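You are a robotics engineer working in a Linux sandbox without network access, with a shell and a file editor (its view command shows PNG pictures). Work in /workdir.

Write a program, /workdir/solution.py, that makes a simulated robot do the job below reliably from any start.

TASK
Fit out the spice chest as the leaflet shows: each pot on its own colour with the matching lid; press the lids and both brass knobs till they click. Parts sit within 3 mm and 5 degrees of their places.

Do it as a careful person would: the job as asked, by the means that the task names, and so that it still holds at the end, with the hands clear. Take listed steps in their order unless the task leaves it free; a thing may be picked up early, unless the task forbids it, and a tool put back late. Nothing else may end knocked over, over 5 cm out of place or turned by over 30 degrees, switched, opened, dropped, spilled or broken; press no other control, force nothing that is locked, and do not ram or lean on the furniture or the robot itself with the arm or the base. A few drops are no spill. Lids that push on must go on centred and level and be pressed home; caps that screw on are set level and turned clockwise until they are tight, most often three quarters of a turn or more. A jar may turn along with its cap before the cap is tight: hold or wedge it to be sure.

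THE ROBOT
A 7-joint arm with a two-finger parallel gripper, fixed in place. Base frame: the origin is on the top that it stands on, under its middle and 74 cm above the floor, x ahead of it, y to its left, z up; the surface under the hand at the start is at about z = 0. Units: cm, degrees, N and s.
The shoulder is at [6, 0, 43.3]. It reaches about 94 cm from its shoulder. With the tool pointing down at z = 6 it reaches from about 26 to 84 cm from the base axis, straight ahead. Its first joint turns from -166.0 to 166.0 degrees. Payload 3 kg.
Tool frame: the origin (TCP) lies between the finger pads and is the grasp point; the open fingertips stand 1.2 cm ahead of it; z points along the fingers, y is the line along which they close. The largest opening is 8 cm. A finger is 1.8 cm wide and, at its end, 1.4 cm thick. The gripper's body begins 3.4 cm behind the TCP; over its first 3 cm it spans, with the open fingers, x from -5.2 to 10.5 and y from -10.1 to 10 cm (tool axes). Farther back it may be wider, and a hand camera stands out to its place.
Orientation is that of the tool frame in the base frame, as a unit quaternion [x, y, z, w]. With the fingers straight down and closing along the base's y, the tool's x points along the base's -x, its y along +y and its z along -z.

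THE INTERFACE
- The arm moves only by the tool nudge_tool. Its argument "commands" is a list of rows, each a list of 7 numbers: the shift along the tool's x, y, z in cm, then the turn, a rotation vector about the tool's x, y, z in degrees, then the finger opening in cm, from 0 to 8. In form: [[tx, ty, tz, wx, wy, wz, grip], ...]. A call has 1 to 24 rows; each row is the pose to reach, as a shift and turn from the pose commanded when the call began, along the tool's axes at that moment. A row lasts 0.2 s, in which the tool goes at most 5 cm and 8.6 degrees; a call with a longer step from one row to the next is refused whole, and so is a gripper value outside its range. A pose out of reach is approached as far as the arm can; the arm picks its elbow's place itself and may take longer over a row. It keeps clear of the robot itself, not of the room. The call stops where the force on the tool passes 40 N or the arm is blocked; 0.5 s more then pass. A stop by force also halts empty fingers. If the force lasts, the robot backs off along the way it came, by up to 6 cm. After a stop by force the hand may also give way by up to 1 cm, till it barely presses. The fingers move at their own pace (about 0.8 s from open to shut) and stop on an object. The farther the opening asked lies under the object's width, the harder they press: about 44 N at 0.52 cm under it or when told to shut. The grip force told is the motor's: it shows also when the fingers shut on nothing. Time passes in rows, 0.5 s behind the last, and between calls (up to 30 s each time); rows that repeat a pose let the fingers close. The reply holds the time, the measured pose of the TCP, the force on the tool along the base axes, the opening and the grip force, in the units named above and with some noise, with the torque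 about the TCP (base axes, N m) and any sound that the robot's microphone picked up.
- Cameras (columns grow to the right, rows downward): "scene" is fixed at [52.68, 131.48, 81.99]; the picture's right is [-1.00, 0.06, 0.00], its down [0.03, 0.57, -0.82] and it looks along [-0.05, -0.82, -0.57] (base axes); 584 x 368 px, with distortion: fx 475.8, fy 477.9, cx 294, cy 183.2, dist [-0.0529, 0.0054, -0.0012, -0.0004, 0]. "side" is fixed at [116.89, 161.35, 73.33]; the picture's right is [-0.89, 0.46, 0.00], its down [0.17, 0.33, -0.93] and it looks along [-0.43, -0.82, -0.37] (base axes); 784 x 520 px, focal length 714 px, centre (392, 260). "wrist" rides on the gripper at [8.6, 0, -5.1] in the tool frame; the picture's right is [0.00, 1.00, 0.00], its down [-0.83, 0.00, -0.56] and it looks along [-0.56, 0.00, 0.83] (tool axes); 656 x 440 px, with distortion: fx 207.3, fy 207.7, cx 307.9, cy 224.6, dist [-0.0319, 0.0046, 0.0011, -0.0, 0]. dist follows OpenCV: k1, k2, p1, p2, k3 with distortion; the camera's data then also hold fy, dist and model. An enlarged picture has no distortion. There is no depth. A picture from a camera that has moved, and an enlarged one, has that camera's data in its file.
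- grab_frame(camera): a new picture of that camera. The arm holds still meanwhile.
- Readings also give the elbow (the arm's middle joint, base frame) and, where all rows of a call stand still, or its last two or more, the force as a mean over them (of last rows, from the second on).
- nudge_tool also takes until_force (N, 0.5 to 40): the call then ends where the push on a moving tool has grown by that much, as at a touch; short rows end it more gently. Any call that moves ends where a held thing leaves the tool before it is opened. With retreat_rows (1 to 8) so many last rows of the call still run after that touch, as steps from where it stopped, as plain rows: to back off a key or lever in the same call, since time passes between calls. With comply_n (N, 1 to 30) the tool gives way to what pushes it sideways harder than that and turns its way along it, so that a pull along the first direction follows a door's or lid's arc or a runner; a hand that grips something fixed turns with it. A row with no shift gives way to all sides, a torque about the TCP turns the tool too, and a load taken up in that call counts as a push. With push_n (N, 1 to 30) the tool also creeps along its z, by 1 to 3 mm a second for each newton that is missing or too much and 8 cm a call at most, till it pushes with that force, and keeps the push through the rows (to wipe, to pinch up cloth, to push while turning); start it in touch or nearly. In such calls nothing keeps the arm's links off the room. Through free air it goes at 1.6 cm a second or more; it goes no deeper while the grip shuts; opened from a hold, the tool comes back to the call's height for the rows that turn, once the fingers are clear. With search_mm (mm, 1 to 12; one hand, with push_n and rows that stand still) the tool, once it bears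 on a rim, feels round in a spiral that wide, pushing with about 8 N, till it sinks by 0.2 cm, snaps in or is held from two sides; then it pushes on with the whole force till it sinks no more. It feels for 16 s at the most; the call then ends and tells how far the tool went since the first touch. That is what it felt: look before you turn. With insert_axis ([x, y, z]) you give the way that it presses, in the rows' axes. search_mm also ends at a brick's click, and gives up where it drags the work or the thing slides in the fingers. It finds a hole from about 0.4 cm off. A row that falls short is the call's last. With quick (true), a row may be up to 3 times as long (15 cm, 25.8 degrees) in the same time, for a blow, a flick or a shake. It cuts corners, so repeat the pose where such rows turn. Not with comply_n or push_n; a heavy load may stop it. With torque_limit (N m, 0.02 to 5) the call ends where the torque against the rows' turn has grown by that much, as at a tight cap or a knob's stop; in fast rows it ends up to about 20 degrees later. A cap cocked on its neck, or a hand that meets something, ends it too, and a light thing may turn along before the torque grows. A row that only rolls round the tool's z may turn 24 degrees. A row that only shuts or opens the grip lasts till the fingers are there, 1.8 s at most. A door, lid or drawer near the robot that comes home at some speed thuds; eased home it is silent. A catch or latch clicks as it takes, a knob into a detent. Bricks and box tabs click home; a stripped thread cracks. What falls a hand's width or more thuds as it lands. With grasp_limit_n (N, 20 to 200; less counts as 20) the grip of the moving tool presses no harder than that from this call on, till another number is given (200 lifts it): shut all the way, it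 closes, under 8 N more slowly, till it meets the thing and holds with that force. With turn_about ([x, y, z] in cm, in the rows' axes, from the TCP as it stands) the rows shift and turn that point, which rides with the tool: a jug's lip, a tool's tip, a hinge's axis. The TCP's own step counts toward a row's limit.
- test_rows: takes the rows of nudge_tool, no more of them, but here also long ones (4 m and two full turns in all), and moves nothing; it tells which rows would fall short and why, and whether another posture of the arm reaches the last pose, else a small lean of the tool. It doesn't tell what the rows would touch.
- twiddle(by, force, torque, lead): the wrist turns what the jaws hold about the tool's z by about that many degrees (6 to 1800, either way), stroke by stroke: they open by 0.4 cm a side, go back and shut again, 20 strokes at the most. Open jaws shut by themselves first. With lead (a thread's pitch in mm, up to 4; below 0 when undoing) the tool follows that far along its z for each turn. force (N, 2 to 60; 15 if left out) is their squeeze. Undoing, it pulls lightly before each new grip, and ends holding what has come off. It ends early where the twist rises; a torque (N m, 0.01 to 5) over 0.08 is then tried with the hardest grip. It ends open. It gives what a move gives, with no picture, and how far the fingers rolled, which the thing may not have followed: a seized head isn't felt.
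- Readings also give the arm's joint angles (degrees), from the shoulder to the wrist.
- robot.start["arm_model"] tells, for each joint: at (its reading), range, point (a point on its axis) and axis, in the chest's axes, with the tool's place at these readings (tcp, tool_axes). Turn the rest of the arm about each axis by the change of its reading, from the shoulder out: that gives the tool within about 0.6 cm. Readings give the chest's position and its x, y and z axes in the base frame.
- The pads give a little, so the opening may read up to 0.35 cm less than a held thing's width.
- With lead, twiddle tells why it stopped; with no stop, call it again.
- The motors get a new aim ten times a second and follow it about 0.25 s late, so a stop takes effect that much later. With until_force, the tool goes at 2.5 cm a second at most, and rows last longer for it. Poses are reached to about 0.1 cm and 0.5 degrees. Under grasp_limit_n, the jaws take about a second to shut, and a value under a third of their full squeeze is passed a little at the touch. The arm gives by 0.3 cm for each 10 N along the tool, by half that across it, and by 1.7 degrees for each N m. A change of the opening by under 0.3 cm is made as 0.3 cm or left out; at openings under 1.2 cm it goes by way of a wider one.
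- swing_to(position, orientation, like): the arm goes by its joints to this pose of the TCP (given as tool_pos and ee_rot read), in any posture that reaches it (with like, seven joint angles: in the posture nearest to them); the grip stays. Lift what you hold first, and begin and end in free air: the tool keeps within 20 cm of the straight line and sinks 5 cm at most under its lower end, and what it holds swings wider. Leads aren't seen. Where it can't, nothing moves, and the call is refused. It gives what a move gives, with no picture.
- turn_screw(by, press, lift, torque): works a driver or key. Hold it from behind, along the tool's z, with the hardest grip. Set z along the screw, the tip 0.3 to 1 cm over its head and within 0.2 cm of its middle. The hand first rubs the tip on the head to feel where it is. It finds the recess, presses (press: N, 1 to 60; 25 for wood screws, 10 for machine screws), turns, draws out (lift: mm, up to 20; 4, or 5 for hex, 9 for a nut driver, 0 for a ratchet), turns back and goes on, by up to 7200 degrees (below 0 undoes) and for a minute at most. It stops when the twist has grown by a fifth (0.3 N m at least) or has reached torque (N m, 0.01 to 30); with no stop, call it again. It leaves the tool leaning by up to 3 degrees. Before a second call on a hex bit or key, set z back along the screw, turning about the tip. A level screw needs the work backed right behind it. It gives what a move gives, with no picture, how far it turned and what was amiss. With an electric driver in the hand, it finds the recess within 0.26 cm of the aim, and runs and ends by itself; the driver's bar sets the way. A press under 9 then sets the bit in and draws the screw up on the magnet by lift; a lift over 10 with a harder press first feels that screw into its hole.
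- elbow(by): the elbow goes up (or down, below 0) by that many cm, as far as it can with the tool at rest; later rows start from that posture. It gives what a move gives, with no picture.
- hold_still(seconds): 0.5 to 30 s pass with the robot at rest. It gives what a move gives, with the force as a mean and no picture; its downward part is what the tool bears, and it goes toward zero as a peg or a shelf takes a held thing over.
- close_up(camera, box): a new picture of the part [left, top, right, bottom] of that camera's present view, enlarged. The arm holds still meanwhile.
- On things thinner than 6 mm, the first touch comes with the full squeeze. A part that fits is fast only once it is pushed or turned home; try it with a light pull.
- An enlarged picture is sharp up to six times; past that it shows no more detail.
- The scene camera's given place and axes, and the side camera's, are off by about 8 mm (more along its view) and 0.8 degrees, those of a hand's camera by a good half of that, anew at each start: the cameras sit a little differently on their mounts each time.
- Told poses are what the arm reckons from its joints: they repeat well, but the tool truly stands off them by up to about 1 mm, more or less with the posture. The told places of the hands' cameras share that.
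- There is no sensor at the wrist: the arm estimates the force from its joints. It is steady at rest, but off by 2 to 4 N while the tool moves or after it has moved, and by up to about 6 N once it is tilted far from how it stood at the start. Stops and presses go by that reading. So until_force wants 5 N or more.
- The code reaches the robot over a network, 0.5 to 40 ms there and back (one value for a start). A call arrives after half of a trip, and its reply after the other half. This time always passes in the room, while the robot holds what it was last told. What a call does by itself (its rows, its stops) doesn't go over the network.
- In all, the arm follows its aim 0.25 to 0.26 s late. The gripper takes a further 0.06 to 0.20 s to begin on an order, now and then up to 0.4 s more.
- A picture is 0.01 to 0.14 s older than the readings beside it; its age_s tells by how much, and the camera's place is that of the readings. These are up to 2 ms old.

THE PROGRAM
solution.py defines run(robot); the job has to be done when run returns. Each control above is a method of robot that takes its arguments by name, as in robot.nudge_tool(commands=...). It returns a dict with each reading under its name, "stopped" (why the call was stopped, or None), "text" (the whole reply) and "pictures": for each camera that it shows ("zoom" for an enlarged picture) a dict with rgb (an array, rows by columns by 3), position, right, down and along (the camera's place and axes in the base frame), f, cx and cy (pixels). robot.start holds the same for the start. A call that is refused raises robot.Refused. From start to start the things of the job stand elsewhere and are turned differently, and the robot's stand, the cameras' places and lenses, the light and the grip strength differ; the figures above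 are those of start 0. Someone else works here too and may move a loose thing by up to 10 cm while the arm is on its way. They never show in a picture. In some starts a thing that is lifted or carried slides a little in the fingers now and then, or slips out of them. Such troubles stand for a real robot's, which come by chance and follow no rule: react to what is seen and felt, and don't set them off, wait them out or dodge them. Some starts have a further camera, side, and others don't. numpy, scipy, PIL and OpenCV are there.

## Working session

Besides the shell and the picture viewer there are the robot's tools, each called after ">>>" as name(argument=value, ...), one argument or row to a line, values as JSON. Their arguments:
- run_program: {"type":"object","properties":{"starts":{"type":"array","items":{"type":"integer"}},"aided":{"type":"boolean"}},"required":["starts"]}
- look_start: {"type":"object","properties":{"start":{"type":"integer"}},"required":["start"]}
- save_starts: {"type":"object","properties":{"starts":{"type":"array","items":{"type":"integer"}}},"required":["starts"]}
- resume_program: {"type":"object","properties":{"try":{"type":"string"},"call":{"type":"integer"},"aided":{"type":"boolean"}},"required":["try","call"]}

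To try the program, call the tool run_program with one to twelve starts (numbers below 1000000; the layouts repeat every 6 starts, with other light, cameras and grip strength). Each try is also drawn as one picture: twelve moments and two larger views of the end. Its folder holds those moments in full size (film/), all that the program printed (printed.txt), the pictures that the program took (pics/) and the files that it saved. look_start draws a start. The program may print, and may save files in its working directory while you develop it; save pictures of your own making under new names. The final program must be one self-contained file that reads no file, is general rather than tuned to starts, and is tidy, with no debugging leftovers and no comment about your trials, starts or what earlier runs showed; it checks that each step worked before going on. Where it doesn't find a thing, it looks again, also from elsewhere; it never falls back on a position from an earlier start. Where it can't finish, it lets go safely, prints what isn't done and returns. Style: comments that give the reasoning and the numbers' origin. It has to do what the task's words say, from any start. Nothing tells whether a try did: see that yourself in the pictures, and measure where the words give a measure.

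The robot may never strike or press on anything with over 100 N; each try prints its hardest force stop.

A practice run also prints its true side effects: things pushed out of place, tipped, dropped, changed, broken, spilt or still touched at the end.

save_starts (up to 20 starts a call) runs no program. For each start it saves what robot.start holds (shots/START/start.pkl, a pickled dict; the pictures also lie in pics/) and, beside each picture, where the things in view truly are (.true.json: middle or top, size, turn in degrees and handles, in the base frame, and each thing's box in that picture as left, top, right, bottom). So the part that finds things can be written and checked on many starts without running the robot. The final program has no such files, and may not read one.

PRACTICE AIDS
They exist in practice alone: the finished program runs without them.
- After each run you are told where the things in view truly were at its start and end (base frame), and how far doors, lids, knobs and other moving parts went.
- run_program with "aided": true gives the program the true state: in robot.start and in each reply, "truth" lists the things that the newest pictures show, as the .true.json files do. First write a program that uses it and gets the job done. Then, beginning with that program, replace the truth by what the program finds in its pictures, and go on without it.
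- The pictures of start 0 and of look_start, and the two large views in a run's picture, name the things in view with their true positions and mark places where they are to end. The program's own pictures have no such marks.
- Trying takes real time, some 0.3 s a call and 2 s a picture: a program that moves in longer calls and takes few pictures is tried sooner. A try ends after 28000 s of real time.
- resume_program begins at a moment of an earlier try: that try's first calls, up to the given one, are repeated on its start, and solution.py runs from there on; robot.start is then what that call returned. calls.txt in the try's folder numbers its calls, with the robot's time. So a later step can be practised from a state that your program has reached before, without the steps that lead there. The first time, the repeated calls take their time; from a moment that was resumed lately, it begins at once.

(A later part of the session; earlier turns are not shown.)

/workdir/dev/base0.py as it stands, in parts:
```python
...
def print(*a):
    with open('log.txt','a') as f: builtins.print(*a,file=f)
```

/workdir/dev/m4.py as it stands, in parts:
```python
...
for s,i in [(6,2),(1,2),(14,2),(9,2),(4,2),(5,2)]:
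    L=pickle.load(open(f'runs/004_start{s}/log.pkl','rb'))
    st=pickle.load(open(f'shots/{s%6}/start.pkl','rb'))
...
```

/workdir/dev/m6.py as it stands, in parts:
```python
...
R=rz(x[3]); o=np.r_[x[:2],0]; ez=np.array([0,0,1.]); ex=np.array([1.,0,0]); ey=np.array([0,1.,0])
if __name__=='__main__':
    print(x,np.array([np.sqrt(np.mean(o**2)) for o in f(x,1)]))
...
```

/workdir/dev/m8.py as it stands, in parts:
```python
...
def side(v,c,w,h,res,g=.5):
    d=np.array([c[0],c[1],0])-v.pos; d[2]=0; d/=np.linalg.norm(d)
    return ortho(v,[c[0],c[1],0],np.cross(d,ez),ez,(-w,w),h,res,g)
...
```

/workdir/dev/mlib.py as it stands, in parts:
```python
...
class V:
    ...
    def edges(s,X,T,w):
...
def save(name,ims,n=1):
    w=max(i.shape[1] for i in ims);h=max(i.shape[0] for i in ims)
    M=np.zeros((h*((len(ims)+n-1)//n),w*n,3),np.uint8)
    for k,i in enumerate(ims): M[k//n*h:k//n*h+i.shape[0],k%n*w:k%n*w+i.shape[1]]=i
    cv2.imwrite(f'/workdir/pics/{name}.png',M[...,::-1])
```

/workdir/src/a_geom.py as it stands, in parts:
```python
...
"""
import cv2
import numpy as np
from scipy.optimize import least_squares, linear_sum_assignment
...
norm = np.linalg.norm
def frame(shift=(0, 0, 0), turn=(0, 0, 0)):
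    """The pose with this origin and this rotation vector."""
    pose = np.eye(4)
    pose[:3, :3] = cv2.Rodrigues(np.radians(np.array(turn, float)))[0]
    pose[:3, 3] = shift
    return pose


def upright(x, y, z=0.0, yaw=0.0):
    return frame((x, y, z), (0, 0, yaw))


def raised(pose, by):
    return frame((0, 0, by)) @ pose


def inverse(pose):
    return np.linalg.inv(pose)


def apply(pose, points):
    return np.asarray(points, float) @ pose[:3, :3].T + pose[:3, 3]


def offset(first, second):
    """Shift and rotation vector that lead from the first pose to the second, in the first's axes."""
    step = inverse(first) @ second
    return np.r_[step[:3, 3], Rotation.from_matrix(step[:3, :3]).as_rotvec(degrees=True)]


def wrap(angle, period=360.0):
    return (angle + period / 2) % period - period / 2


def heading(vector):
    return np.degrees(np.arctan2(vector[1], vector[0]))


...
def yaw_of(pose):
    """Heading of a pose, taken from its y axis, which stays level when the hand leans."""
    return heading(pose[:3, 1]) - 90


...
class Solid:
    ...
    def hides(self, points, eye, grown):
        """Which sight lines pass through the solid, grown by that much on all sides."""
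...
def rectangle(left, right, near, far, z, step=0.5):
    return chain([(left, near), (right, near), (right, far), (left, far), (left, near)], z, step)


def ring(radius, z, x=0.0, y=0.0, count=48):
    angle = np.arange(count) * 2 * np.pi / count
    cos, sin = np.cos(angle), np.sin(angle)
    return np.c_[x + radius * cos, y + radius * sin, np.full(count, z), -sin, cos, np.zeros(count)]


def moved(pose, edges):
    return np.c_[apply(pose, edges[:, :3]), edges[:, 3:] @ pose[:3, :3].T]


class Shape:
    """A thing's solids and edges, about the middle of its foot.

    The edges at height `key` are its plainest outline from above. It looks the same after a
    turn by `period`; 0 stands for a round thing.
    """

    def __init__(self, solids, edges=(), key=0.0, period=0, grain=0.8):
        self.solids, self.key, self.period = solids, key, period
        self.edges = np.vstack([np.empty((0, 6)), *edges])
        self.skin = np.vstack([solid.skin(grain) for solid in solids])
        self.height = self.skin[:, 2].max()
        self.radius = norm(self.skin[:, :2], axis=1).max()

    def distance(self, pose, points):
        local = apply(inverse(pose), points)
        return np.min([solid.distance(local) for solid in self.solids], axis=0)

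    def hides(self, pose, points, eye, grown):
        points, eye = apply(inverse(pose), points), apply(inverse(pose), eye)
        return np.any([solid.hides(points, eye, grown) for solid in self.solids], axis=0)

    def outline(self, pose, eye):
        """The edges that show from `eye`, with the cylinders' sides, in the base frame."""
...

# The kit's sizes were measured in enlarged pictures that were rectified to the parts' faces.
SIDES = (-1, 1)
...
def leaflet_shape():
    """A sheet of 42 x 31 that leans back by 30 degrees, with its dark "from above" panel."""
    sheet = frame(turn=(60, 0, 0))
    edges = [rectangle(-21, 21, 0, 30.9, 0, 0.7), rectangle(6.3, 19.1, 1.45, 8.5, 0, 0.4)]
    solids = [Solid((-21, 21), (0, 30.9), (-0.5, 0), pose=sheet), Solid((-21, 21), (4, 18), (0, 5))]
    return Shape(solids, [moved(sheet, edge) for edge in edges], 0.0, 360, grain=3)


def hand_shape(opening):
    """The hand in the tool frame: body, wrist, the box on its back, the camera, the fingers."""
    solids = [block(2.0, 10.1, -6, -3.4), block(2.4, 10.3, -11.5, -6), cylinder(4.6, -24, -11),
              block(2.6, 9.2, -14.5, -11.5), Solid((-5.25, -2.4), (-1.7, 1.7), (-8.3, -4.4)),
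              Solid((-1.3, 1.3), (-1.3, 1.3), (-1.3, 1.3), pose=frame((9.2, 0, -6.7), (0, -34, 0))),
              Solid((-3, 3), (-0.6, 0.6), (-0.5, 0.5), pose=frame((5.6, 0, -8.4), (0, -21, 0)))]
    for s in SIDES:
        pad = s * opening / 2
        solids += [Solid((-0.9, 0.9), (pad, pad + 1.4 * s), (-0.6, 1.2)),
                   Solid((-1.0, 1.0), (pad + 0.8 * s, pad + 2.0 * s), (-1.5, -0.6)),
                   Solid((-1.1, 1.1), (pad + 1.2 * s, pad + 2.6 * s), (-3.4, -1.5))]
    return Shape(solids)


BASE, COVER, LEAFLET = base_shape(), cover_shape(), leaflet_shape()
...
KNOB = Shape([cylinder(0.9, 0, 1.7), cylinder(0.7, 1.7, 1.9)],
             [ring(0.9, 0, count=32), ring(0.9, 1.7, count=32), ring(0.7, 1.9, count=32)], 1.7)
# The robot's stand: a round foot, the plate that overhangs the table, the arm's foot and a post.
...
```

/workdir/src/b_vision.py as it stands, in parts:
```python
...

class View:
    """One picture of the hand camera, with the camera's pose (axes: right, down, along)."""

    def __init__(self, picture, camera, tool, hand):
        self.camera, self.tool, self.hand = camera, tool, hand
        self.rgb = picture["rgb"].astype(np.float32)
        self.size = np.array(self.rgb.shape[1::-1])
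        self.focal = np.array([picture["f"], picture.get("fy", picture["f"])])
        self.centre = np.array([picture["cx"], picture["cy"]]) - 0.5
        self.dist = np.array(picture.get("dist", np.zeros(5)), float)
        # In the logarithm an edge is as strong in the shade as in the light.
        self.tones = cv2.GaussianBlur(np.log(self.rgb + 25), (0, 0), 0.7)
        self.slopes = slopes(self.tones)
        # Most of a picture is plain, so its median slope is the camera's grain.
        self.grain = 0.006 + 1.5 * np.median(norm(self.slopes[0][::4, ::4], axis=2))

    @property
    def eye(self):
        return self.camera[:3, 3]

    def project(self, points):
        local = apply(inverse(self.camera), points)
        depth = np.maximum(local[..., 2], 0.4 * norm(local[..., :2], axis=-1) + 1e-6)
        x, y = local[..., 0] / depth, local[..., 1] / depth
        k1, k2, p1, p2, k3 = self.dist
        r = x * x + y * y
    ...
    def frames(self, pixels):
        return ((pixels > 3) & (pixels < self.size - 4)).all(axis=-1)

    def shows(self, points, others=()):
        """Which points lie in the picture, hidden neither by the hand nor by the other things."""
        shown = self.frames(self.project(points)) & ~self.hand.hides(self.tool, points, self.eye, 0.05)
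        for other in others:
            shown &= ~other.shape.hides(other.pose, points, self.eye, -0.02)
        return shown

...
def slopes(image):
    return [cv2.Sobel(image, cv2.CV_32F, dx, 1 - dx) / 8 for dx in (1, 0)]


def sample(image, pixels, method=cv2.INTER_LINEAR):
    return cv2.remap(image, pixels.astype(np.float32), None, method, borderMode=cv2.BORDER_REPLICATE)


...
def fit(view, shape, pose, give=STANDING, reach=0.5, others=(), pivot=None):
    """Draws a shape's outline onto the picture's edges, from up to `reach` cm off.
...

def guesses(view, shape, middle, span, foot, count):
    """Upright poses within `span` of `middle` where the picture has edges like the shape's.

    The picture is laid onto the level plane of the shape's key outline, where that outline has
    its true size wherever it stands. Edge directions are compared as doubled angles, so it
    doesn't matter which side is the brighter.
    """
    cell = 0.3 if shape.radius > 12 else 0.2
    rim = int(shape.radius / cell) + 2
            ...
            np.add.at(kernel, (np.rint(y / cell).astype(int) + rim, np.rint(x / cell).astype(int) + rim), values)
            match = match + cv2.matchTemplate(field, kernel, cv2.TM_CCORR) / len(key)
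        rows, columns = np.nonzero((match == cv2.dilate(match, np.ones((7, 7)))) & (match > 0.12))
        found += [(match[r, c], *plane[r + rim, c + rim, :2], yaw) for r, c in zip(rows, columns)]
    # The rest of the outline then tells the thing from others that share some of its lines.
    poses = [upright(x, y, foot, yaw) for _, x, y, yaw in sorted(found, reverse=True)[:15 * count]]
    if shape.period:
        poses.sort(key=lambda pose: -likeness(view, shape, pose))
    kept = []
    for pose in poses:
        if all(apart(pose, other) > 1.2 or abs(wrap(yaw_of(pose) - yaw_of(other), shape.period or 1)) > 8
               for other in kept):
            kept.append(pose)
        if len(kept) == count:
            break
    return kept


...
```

View /workdir/start0/pics/000_side.png

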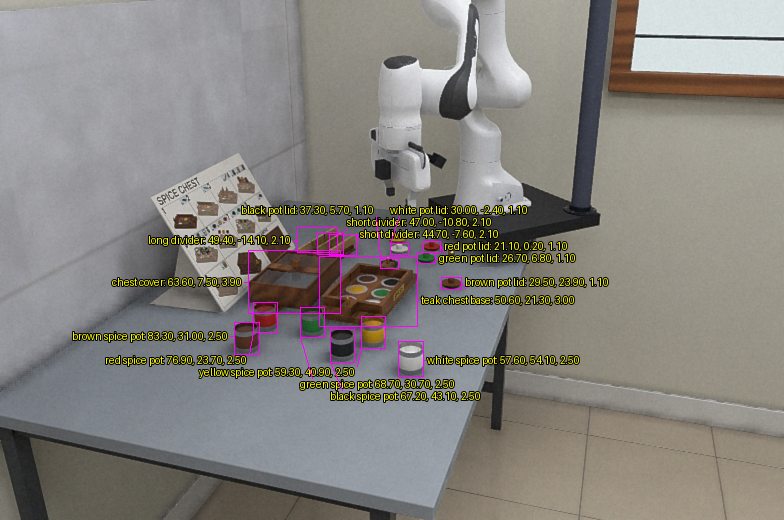

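```bash
cd /workdir && cat mont.py tr.py && ls runs/004_start1 runs/004_start1/pics && python3 mont.py a 3 runs/004_start1/pics/*wrist.png && python3 -c "
import pickle
s=pickle.load(open('shots/1/start.pkl','rb'))
print({k:v for k,v in s.items() if k not in('pictures','text')})
print({k:{a:b for a,b in v.items() if a!='rgb'} for k,v in s['pictures'].items()})
"
```

```text
import sys
from PIL import Image
out=sys.argv[1]; n=int(sys.argv[2]); ims=[Image.open(f) for f in sys.argv[3:]]
w=max(i.size[0] for i in ims);h=max(i.size[1] for i in ims)
M=Image.new('RGB',(w*n,h*((len(ims)+n-1)//n)))
for k,i in enumerate(ims): M.paste(i,(k%n*w,k//n*h))
M.save('/workdir/pics/'+out+'.png')
import json,sys,pickle
for s in map(int,sys.argv[1:]):
    T={}
    for c in ['scene','wrist','side']:
        try: d=json.load(open(f'shots/{s}/pics/000_{c}.true.json'))
        except: continue
        for t in d['things']:
            t.pop('box',None); T[(t['name'],str(t.get('centre')))]=t
    st=pickle.load(open(f'shots/{s}/start.pkl','rb'))
    print('START',s,st['tool_pos'],st['ee_rot'],{k:v['position'] for k,v in st['pictures'].items()})
    for k in sorted(T): print('  ',*T[k].values())
runs/004_start1:
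calls.txt
film
film.png
log.pkl
pics
printed.txt
solution.py

runs/004_start1/pics:
000_scene.json
000_scene.png
000_side.json
000_side.png
000_wrist.json
000_wrist.png
004_wrist.json
004_wrist.png
008_wrist.json
008_wrist.png
012_wrist.json
012_wrist.png
015_wrist.json
015_wrist.png
019_wrist.json
019_wrist.png
{'stopped': None, 'time_s': 0.0, 'tool_pos': [25.08, -36.46, 28.05], 'ee_rot': [0.0, 1.0, 0.0, 0.0], 'force': [0.0, 0.0, 0.0], 'moment': [0.0, 0.0, 0.0], 'opening': 8.0, 'gripper_force': 0.0, 'joint angles': [-62.0, -7.9, -0.4, 153.5, -0.1, 34.5, -62.3], 'elbow': [7.7, -3.39, 75.71], 'chest position': [0.01, 0.01, 43.31], 'chest axes': [[1.0, -0.0002, 0.0], [0.0002, 1.0, 0.0], [0.0, 0.0, 1.0]], 'arm_model': {'at': [-62.0, -7.91, -0.4, 153.45, -0.11, 34.45, -62.29], 'range': [[-164.0, 164.0], [-99.0, 99.0], [-164.0, 164.0], [6.0, 174.0], [-164.0, 164.0], [-33.0, 179.0], [-209.0, 119.0]], 'point': [[6.0, 0.0, 0.0], [6.0, 0.0, 0.0], [3.96, 3.84, 31.3], [7.74, -3.4, 32.44], [20.99, -28.67, 5.44], [20.99, -28.67, 5.44], [25.08, -36.46, -5.26]], 'axis': [[0.0, 0.0, 1.0], [0.8829, 0.4695, 0.0], [-0.0646, 0.1215, 0.9905], [0.8862, 0.4634, 0.001], [0.2629, -0.501, -0.8246], [0.8854, 0.4648, -0.0002], [-0.0001, -0.0001, -1.0]], 'slides': [False, False, False, False, False, False, False], 'tcp': [25.08, -36.47, -15.26], 'tool_axes': [[-1.0, 0.0002, 0.0001], [0.0002, 1.0, -0.0001], [-0.0001, -0.0001, -1.0]]}}
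{'scene': {'position': array([103.09,  14.02,  78.48]), 'right': array([-0.4554,  0.8903,  0.    ]), 'down': array([ 0.6614,  0.3384, -0.6693]), 'along': array([-0.5959, -0.3048, -0.743 ]), 'f': 402.4, 'cx': 294.0, 'cy': 183.2, 'fy': 404.3, 'dist': array([-0.0529,  0.0054, -0.0012, -0.0004,  0.    ]), 'model': 'radial', 'age_s': 0.045}, 'wrist': {'position': array([ 16.38, -36.5 ,  33.09]), 'right': array([-1.2e-03,  1.0e+00,  5.0e-04]), 'down': array([8.270e-01, 8.000e-04, 5.621e-01]), 'along': array([ 0.5621,  0.0011, -0.827 ]), 'f': 207.3, 'cx': 307.9, 'cy': 224.6, 'fy': 207.7, 'dist': array([-0.0319,  0.0046,  0.0011, -0.    ,  0.    ]), 'model': 'radial', 'age_s': 0.03}, 'side': {'position': array([193.98,  20.  ,  70.73]), 'right': array([-0.2341,  0.9722,  0.    ]), 'down': array([ 0.35  ,  0.0843, -0.933 ]), 'along': array([-0.907 , -0.2184, -0.36  ]), 'f': 714.3, 'cx': 392.0, 'cy': 260.0, 'age_s': 0.019}}
```

View /workdir/pics/a.png

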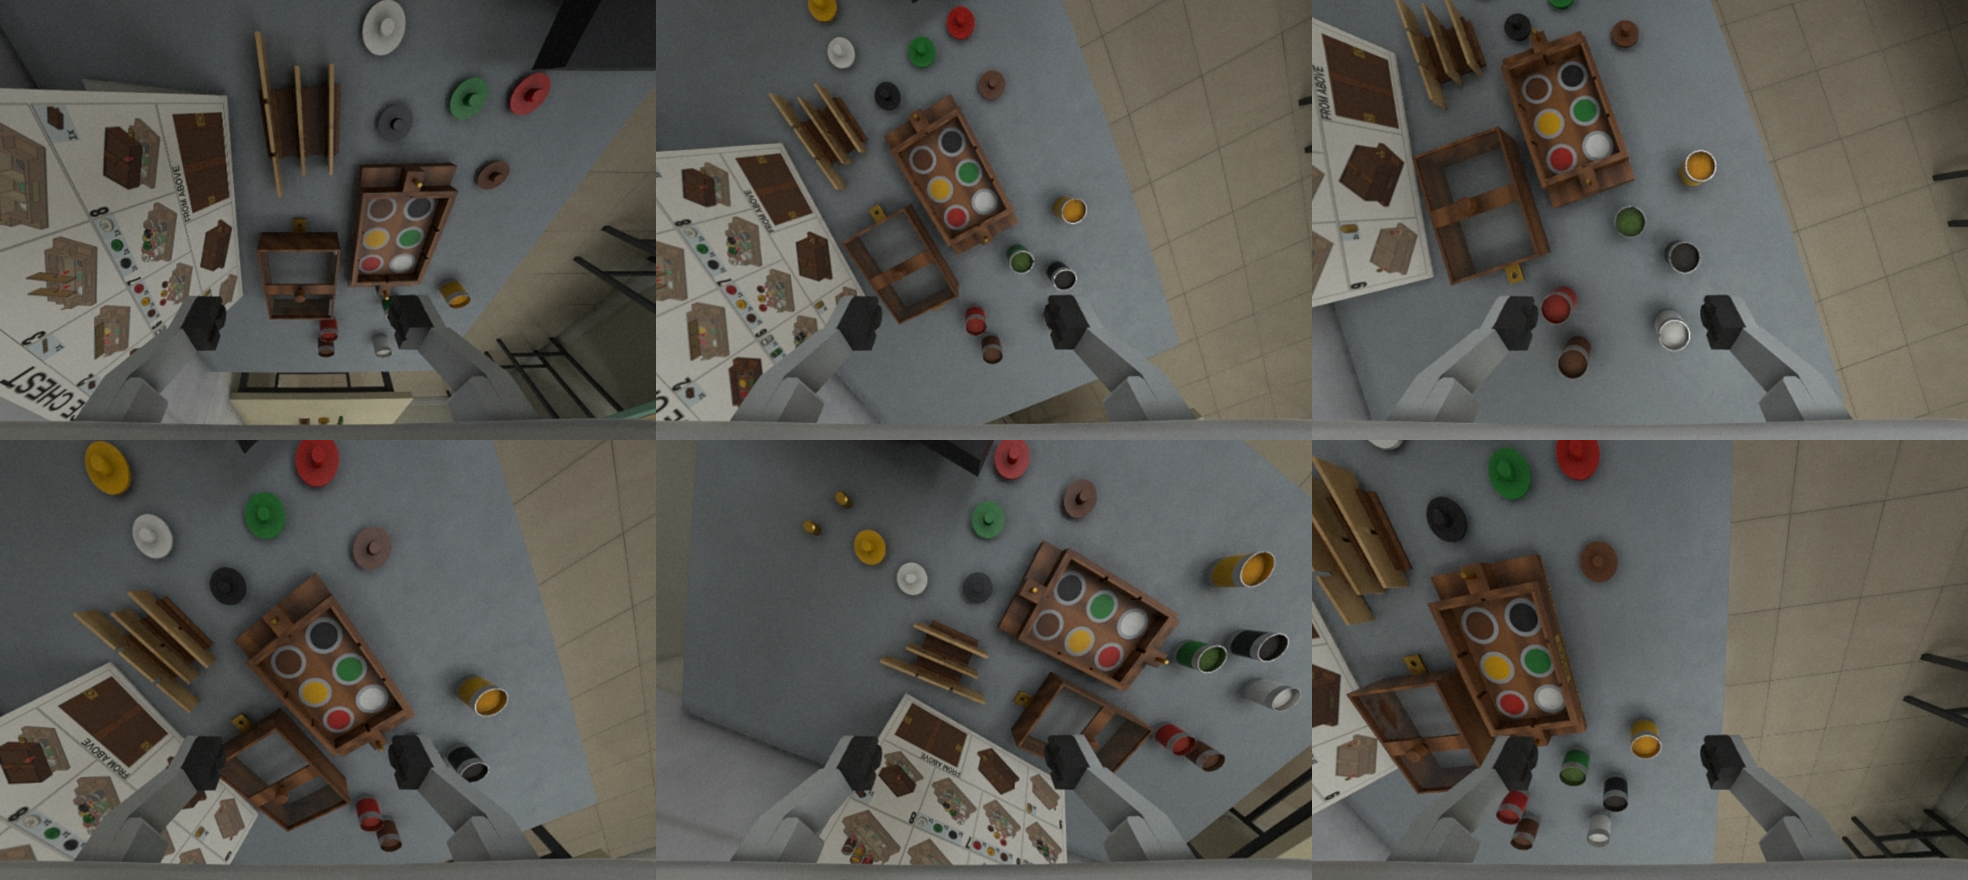

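```bash
cd /workdir && python3 - <<'E'
s=open('src/b_vision.py').read()
old=s[s.index('class View:'):s.index('    @property\n    def eye')]
new='''class Lens:
    """The projection of a picture, with the camera's pose (axes: right, down, along)."""

    def __init__(self, picture, camera):
        self.camera = camera
        self.size = np.array(picture["rgb"].shape[1::-1])
        self.focal = np.array([picture["f"], picture.get("fy", picture["f"])])
        self.centre = np.array([picture["cx"], picture["cy"]]) - 0.5
        self.dist = np.array(picture.get("dist", np.zeros(5)), float)

'''
s=s.replace(old,new)
s=s.replace('''    def shows(self, points, others=()):''','''
class View(Lens):
    """One picture of the hand camera; `hand` is the hand as it stood in it."""

    def __init__(self, picture, camera, hand):
        super().__init__(picture, camera)
        self.hand = hand
        self.rgb = picture["rgb"].astype(np.float32)
        # In the logarithm an edge is as strong in the shade as in the light.
        self.tones = cv2.GaussianBlur(np.log(self.rgb + 25), (0, 0), 0.7)
        self.slopes = slopes(self.tones)
        # Most of a picture is plain, so its median slope is the camera's grain.
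        self.grain = 0.006 + 1.5 * np.median(norm(self.slopes[0][::4, ::4], axis=2))

    def shows(self, points, others=()):''')
s=s.replace("~self.hand.hides(self.tool, points, self.eye, 0.05)","~self.hand.shape.hides(self.hand.pose, points, self.eye, 0.05)")
s=s.replace('def guesses(view, shape, middle, span, foot, count):','def by_edges(view, shape, middle, span, foot, count):')
s=s.replace('''    kept = []
    for pose in poses:
        if all(''','''    return distinct(shape, poses, count)


def by_patch(view, shape, middle, span, foot, count):
    """Upright poses within `span` of `middle` where the shape's patch stands out from its surroundings."""
    mix, inside, outside = shape.patch
    tone, centre, cell = view.tones @ np.float32(mix), inside.mean(axis=0), min(0.8, shape.radius / 4)
    axis = np.arange(-span, span, cell)
    places = np.stack(np.broadcast_arrays(middle[0] + axis, middle[1] + axis[:, None], foot + centre[2]), -1)
    pixels = view.project(places)
    places = places[view.frames(pixels) & (sample(tone, pixels) > np.quantile(tone, 0.3) + 0.3)][:30000]
    found = []
    for yaw in np.arange(0, shape.period or 1, 5) if len(places) else ():
        turn = upright(0, 0, 0, yaw)
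        inner, outer = (sample(tone, view.project(places[:, None] + apply(turn, points - centre)))
                        for points in (inside, outside))
        contrast = inner.mean(axis=1) - inner.std(axis=1) - outer.mean(axis=1) - 2 * outer.std(axis=1)
        found += [(contrast[i], *(places[i] - apply(turn, centre)), yaw) for i in np.flatnonzero(contrast > 0.1)]
    return distinct(shape, (upright(*row[1:]) for row in sorted(found, reverse=True)), count)


def distinct(shape, poses, count):
    """The first so many poses that differ from all before them."""
    kept = []
    for pose in poses:
        if all(''')
open('src/b_vision.py','w').write(s)

s=open('src/a_geom.py').read()
s=s.replace('''    turn by `period`; 0 stands for a round thing.
    """

    def __init__(self, solids, edges=(), key=0.0, period=0, grain=0.8):
        self.solids, self.key, self.period = solids, key, period
''','''    turn by `period`; 0 stands for a round thing. Where the outline tells little from afar, `patch`
    gives a mix of red, green and blue, points where that is strong and points where it is weak.
    """

    def __init__(self, solids, edges=(), key=0.0, period=0, grain=0.8, patch=None):
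        self.solids, self.key, self.period, self.patch = solids, key, period, patch
''')
s=s.replace('''    return Shape(solids, [moved(sheet, edge) for edge in edges], 0.0, 360, grain=3)''','''    panel, paper = (moved(sheet, rectangle(6.3 - d, 19.1 + d, 1.45 - d, 8.5 + d, 0, 2.5))[:, :3] for d in (-0.8, 0.6))
    return Shape(solids, [moved(sheet, edge) for edge in edges], 0.0, 360, 3, ((0, -0.5, -0.5), panel, paper))''')
s=s.replace('''ring(0.7, 1.9, count=32)], 1.7)''','''ring(0.7, 1.9, count=32)], 1.7,
             patch=((0.5, 0.5, -1), ring(0.45, 1, count=6)[:, :3], ring(2.2, 1, count=16)[:, :3]))''')
s=s.replace('''def raised(pose, by):''','''def hand_pose(point, yaw, lean=0.0):
    """The tool pointing down, its camera looking towards `yaw`; a lean lifts the camera's side."""
    return frame(point, (0, 0, yaw)) @ frame(turn=(0, 180 + lean, 0))


def raised(pose, by):''')
s=s.replace('''# The kit's sizes were''','''class Thing:
    """A shape at a pose; the pose is None while it isn't known."""

    def __init__(self, shape, pose=None, name=""):
        self.shape, self.pose, self.name = shape, pose, name

    @property
    def skin(self):
        return apply(self.pose, self.shape.skin)

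    def distance(self, points):
        return self.shape.distance(self.pose, points)


# The kit's sizes were''')
open('src/a_geom.py','w').write(s)
E
cat > src/c_arm.py <<'E'


# --------------------------------------------------------------------------------------- arm

class Trouble(Exception):
    """A step didn't work out."""


class Arm:
    """The robot's controls, in terms of poses."""

    def __init__(self, robot):
        self.robot = robot
        model, chest = robot.start["arm_model"], np.array(robot.start["chest position"])
        self.zero, self.limits = np.array(model["at"]), np.array(model["range"])
        self.points = np.array(model["point"]) + chest
        self.axes = model["axis"] / norm(model["axis"], axis=1, keepdims=True)
        self.tcp = frame(model["tcp"] + chest,
                         Rotation.from_matrix(np.transpose(model["tool_axes"])).as_rotvec(degrees=True))
        self.shoulder = self.points[0] * (1, 1, 0)
        self.note(robot.start)
        self.grip = min(self.opening, 8.0)

    def note(self, reply, aim=None):
        """Keeps a reply's readings, and the commanded pose from which the next rows count."""
        self.pose = frame(reply["tool_pos"], Rotation.from_quat(reply["ee_rot"]).as_rotvec(degrees=True))
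        self.joints, self.force = np.array(reply["joint angles"]), np.array(reply["force"])
        self.opening = reply["opening"]
        self.aim = self.pose if aim is None or reply["stopped"] else aim
        return reply

    def forward(self, joints):
        """The tool's pose at these joint angles, with a point on each joint's axis and the axes."""
        link, points, axes = np.eye(4), [], []
        for point, axis, angle in zip(self.points, self.axes, joints - self.zero):
            points.append(apply(link, point))
            axes.append(link[:3, :3] @ axis)
            turn = frame(turn=axis * angle)
            turn[:3, 3] = point - turn[:3, :3] @ point
            link = link @ turn
        return link @ self.tcp, np.array(points), np.array(axes)

    def posture(self, pose):
        """Joint angles for a pose with the elbow up, or None where it is out of comfortable reach."""
        bearing = heading(pose[:3, 3] - self.shoulder)
        low, high = self.limits[:, 0] + 6, self.limits[:, 1] - 6
        low[3] = 38                            # the elbow is straight at 27, and near that it can't steer
        middle = self.limits[6].mean()
        joints = np.array([bearing, 20, 0, 120, 0, 40, middle + wrap(bearing - yaw_of(pose) - middle)])
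        ease = np.array([1, 1, 0.2, 1, 1, 1, 1])           # the third joint would tip the elbow sideways
        for _ in range(40):
            tool, points, axes = self.forward(joints)
            # A turn counts as the arc that it makes at the wrist's distance, 20 cm.
            miss = np.r_[pose[:3, 3] - tool[:3, 3], 20 * tool[:3, :3] @ np.radians(offset(tool, pose)[3:])]
            if norm(miss) < 0.02:
                return joints
            rates = np.r_[np.cross(axes, tool[:3, 3] - points).T, 20 * axes.T] * ease
            step = np.degrees(rates.T @ np.linalg.solve(rates @ rates.T + np.eye(6), miss)) * ease
            joints = np.clip(joints + step * min(1, 20 / np.abs(step).max()), low, high)
        return None

    def swing(self, pose):
        joints = self.posture(pose)
        if joints is None:
            raise Trouble("it is out of reach")
        reply = self.robot.swing_to(position=pose[:3, 3].tolist(), like=joints.tolist(),
                                    orientation=Rotation.from_matrix(pose[:3, :3]).as_quat().tolist())
        return self.note(reply, pose)

    def rows(self, poses):
        return [[*offset(self.aim, pose).tolist(), float(self.grip)] for pose in poses]

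    def move(self, *corners, pace=3.0, **options):
        """Goes through the poses in straight lines, by `pace` cm a row at most, till a call is stopped."""
        path = []
        for start, end in zip((self.aim, *corners), corners):
            step = offset(start, end)
            count = int(max(norm(step[:3]) / pace, norm(step[3:]) / 7)) + 1
            path += [start @ frame(step[:3] * k / count, step[3:] * k / count) for k in range(1, count + 1)]
        for first in range(0, len(path), 24):
            poses = path[first:first + 24]
            reply = self.note(self.robot.nudge_tool(commands=self.rows(poses), **options), poses[-1])
            if reply["stopped"]:
                break
        return reply

    def set_grip(self, grip, **options):
        self.grip = grip
        return self.move(self.aim, **options)

    @property
    def hand(self):
        return Thing(hand_shape(round(self.opening, 1)), self.pose)


class Camera:
    """The hand camera. `error` leads from its told pose to its true one."""

    def __init__(self, arm):
        self.arm, self.error = arm, np.eye(4)
        self.whole = arm.robot.start["pictures"]["wrist"]
        self.mount = inverse(arm.pose) @ self.told(self.whole)

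    @staticmethod
    def told(picture):
        axes = np.transpose([picture["right"], picture["down"], picture["along"]])
        return frame(picture["position"], Rotation.from_matrix(axes).as_rotvec(degrees=True))

    def look(self, *things):
        """A new picture, enlarged to the things if any are given."""
        lens = Lens(self.whole, self.arm.pose @ self.mount @ self.error)
        box = None
        if things:
            pixels = lens.project(np.vstack([thing.skin for thing in things]))
            low, high = pixels.min(axis=0), pixels.max(axis=0)
            # Past six times an enlarged picture gains no detail.
            half = max(1.4 * ((high - low) / lens.size).max(), 1 / 6) * lens.size / 2
            if half[0] < 0.4 * lens.size[0]:
                middle = np.clip((low + high) / 2, half, lens.size - half)
                box = np.r_[middle - half, middle + half].astype(int).tolist()
        robot = self.arm.robot
        reply = robot.close_up(camera="wrist", box=box) if box else robot.grab_frame(camera="wrist")
        picture = reply["pictures"]["zoom" if box else "wrist"]
        return View(picture, self.told(picture) @ self.error, self.arm.hand)

    def calibrate(self, sightings):
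        """Finds the error that makes all views agree on one level base, and returns the base's pose.

        Each sighting is a view and the pose that the base seemed to have in it.
        """
        points, start = BASE.edges[::12, :3], sightings[0][1]

        def base(values):
            return upright(*start[:2, 3], 0, yaw_of(start)) @ upright(*values[6:])

        def misses(values):
            # The camera sits within some 0.5 cm and 0.5 degrees of its told place, the table at z = 0.
            rows = [0.05 * values[:6], values[8:9] * 2]
            for view, seeming in sightings:
                seen = apply(inverse(view.camera) @ seeming, points)
                due = apply(inverse(view.camera @ frame(values[:3], values[3:6])) @ base(values), points)
                rows.append((seen / norm(seen, axis=1, keepdims=True) * norm(due, axis=1, keepdims=True) - due).ravel())
            return np.concatenate(rows)

        result = least_squares(misses, np.zeros(10), loss="soft_l1", f_scale=0.05)
        if result.fun.std() > 0.08:
            raise Trouble("the views of the base don't agree")
        self.error = self.error @ frame(result.x[:3], result.x[3:6])
        return base(result.x)
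E
python3 - <<'E'
s=open('/workdir/src/a_geom.py').read()
s=s.replace("import cv2\n","from functools import lru_cache\n\nimport cv2\n").replace("def hand_shape(opening):","@lru_cache(maxsize=None)\ndef hand_shape(opening):")
open('/workdir/src/a_geom.py','w').write(s)
E
cat > dev/t1.py <<'E'
import pickle,time,json,sys
exec(open('src/a_geom.py').read()+open('src/b_vision.py').read()+open('src/c_arm.py').read())
from mlib import save
np.set_printoptions(precision=2,suppress=True,linewidth=200)
H=hand_shape(8)
def mk(P):
    t=np.eye(4); t[:3,:3]=P['R']; t[:3,3]=P['p']; return View(P,Camera.told(P),Thing(H,t))
def draw(v,items,k=1):
    im=cv2.resize(v.rgb.astype(np.uint8),None,fx=k,fy=k,interpolation=cv2.INTER_CUBIC)
    for sh,p,txt in items:
        e=sh.outline(p,v.eye); e=e[v.shows(e[:,:3])]
        for u in (v.project(e[:,:3])+.5)*k-.5: im[int(round(u[1])),int(round(u[0]))]=(0,255,255)
        cv2.putText(im,txt,tuple(int(a) for a in v.project(p[:3,3])*k),0,.4,(255,0,255))
    return im
if __name__=='__main__':
  ims=[]
  for s in [6,1,14,9,4,5]:
    L=pickle.load(open(f'runs/004_start{s}/log.pkl','rb'))
    it=[]
    for i in (0,3):
      for nm,sh,cnt in [('leaf',LEAFLET,4),('knob',KNOB,8)]:
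        v=mk(L[i]); t=time.time(); G=by_patch(v,sh,v.eye,40,0,cnt); t1=time.time()-t
        F=[fit(v,sh,g,reach=1.5 if nm=='leaf' else .5) for g in G]
        print(s,i,nm,'%.1f %.1f'%(t1,time.time()-t),' '.join('%s %.2f'%(p[:2,3].round(),a) for p,a,b in F[:5]))
        if i==3: it+=[(sh,f[0],str(k)) for k,f in enumerate(F[:1 if nm=='leaf' else 4])]
    ims.append(draw(v,it))
  save('a',ims,3)
E
PYTHONPATH=dev python3 dev/t1.py
```

```text
Traceback (most recent call last):
  File "/workdir/dev/t1.py", line 2, in <module>
    exec(open('src/a_geom.py').read()+open('src/b_vision.py').read()+open('src/c_arm.py').read())
    ~~~~^^^^^^^^^^^^^^^^^^^^^^^^^^^^^^^^^^^^^^^^^^^^^^^^^^^^^^^^^^^^^^^^^^^^^^^^^^^^^^^^^^^^^^^^^
  File "<string>", line 9, in <module>
ModuleNotFoundError: No module named 'cv2'
```

```bash
cd /workdir && python3 dev/t1.py
```

```text
6 0 leaf 0.5 0.5 [68. -2.] 0.64 [67. -1.] 0.37 [69. -3.] 0.35
6 0 knob 0.1 0.1 [53. 19.] 0.25 [ 31. -15.] 0.50 [19.  8.] 0.61 [54. -1.] 0.25 [60. 43.] 0.19
6 3 leaf 0.5 0.6 [68. -2.] 0.63 [68. -2.] 0.63
6 3 knob 0.0 0.1 [ 31. -15.] 0.68 [53. 20.] 0.19 [19.  8.] 0.58 [58. 24.] 0.25 [55. -0.] 0.25
1 0 leaf 0.5 0.5 [ 39. -50.] 0.65 [ 39. -50.] 0.65 [ 40. -51.] 0.54
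1 0 knob 0.0 0.1 [ 41. -24.] 0.17 [ 47. -24.] 0.18 [ 40. -38.] 0.37 [58. -1.] 0.22 [ 34. -25.] 0.22
1 3 leaf 0.5 0.5 [ 38. -50.] 0.56 [ 38. -50.] 0.58
1 3 knob 0.0 0.1 [ -3. -22.] 0.58 [ -6. -28.] 0.58 [ 41. -24.] 0.20 [ 48. -24.] 0.21 [ 56. -63.] 0.23
14 0 leaf 0.5 0.5 [75.  3.] 0.60 [75.  3.] 0.49
14 0 knob 0.0 0.1 [52. 17.] 0.24 [ 26. -12.] 0.49 [61. 42.] 0.23 [56.  0.] 0.30 [57. 21.] 0.35
14 3 leaf 0.6 0.6 [75.  2.] 0.63 [76.  2.] 0.31
14 3 knob 0.0 0.1 [51. 18.] 0.28 [ 20. -11.] 0.41 [ 26. -13.] 0.49 [57. 21.] 0.26 [75. 25.] 0.41
9 0 leaf 0.5 0.5 
9 0 knob 0.0 0.1 [51. 19.] 0.20 [16.  7.] 0.50 [ 26. -16.] 0.49 [48. 41.] 0.14 [57. -1.] 0.27
9 3 leaf 0.4 0.4 [74.  1.] 0.50 [74.  1.] 0.45
9 3 knob 0.0 0.1 [ 26. -16.] 0.62 [51. 19.] 0.23 [56. 24.] 0.20 [16.  7.] 0.59 [39. 16.] 0.29
4 0 leaf 0.4 0.5 [69. -1.] 0.61 [69. -1.] 0.46
4 0 knob 0.0 0.1 [51. 18.] 0.06 [15.  6.] 0.60 [56. 23.] 0.15 [55. 44.] 0.18 [46. 13.] 0.15
4 3 leaf 0.5 0.5 [69. -0.] 0.63 [69. -0.] 0.63
4 3 knob 0.0 0.1 [17. -5.] 0.66 [52. 19.] 0.18 [56. 24.] 0.30 [61. 34.] 0.28 [41. 13.] 0.25
5 0 leaf 0.4 0.4 [ 52. -51.] 0.61 [ 52. -51.] 0.66 [ 35. -32.] 0.27
5 0 knob 0.0 0.1 [ 50. -21.] 0.12 [ 10. -36.] 0.54 [ 58. -23.] 0.20 [74. -8.] 0.18 [ 43. -21.] 0.21
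5 3 leaf 0.5 0.5 [ 52. -51.] 0.47 [ 52. -51.] 0.59 [ 52. -51.] 0.60
5 3 knob 0.0 0.1 [ 10. -36.] 0.58 [  7. -15.] 0.59 [ 51. -21.] 0.29 [ 57. -22.] 0.26 [ 11. -24.] 0.49
```

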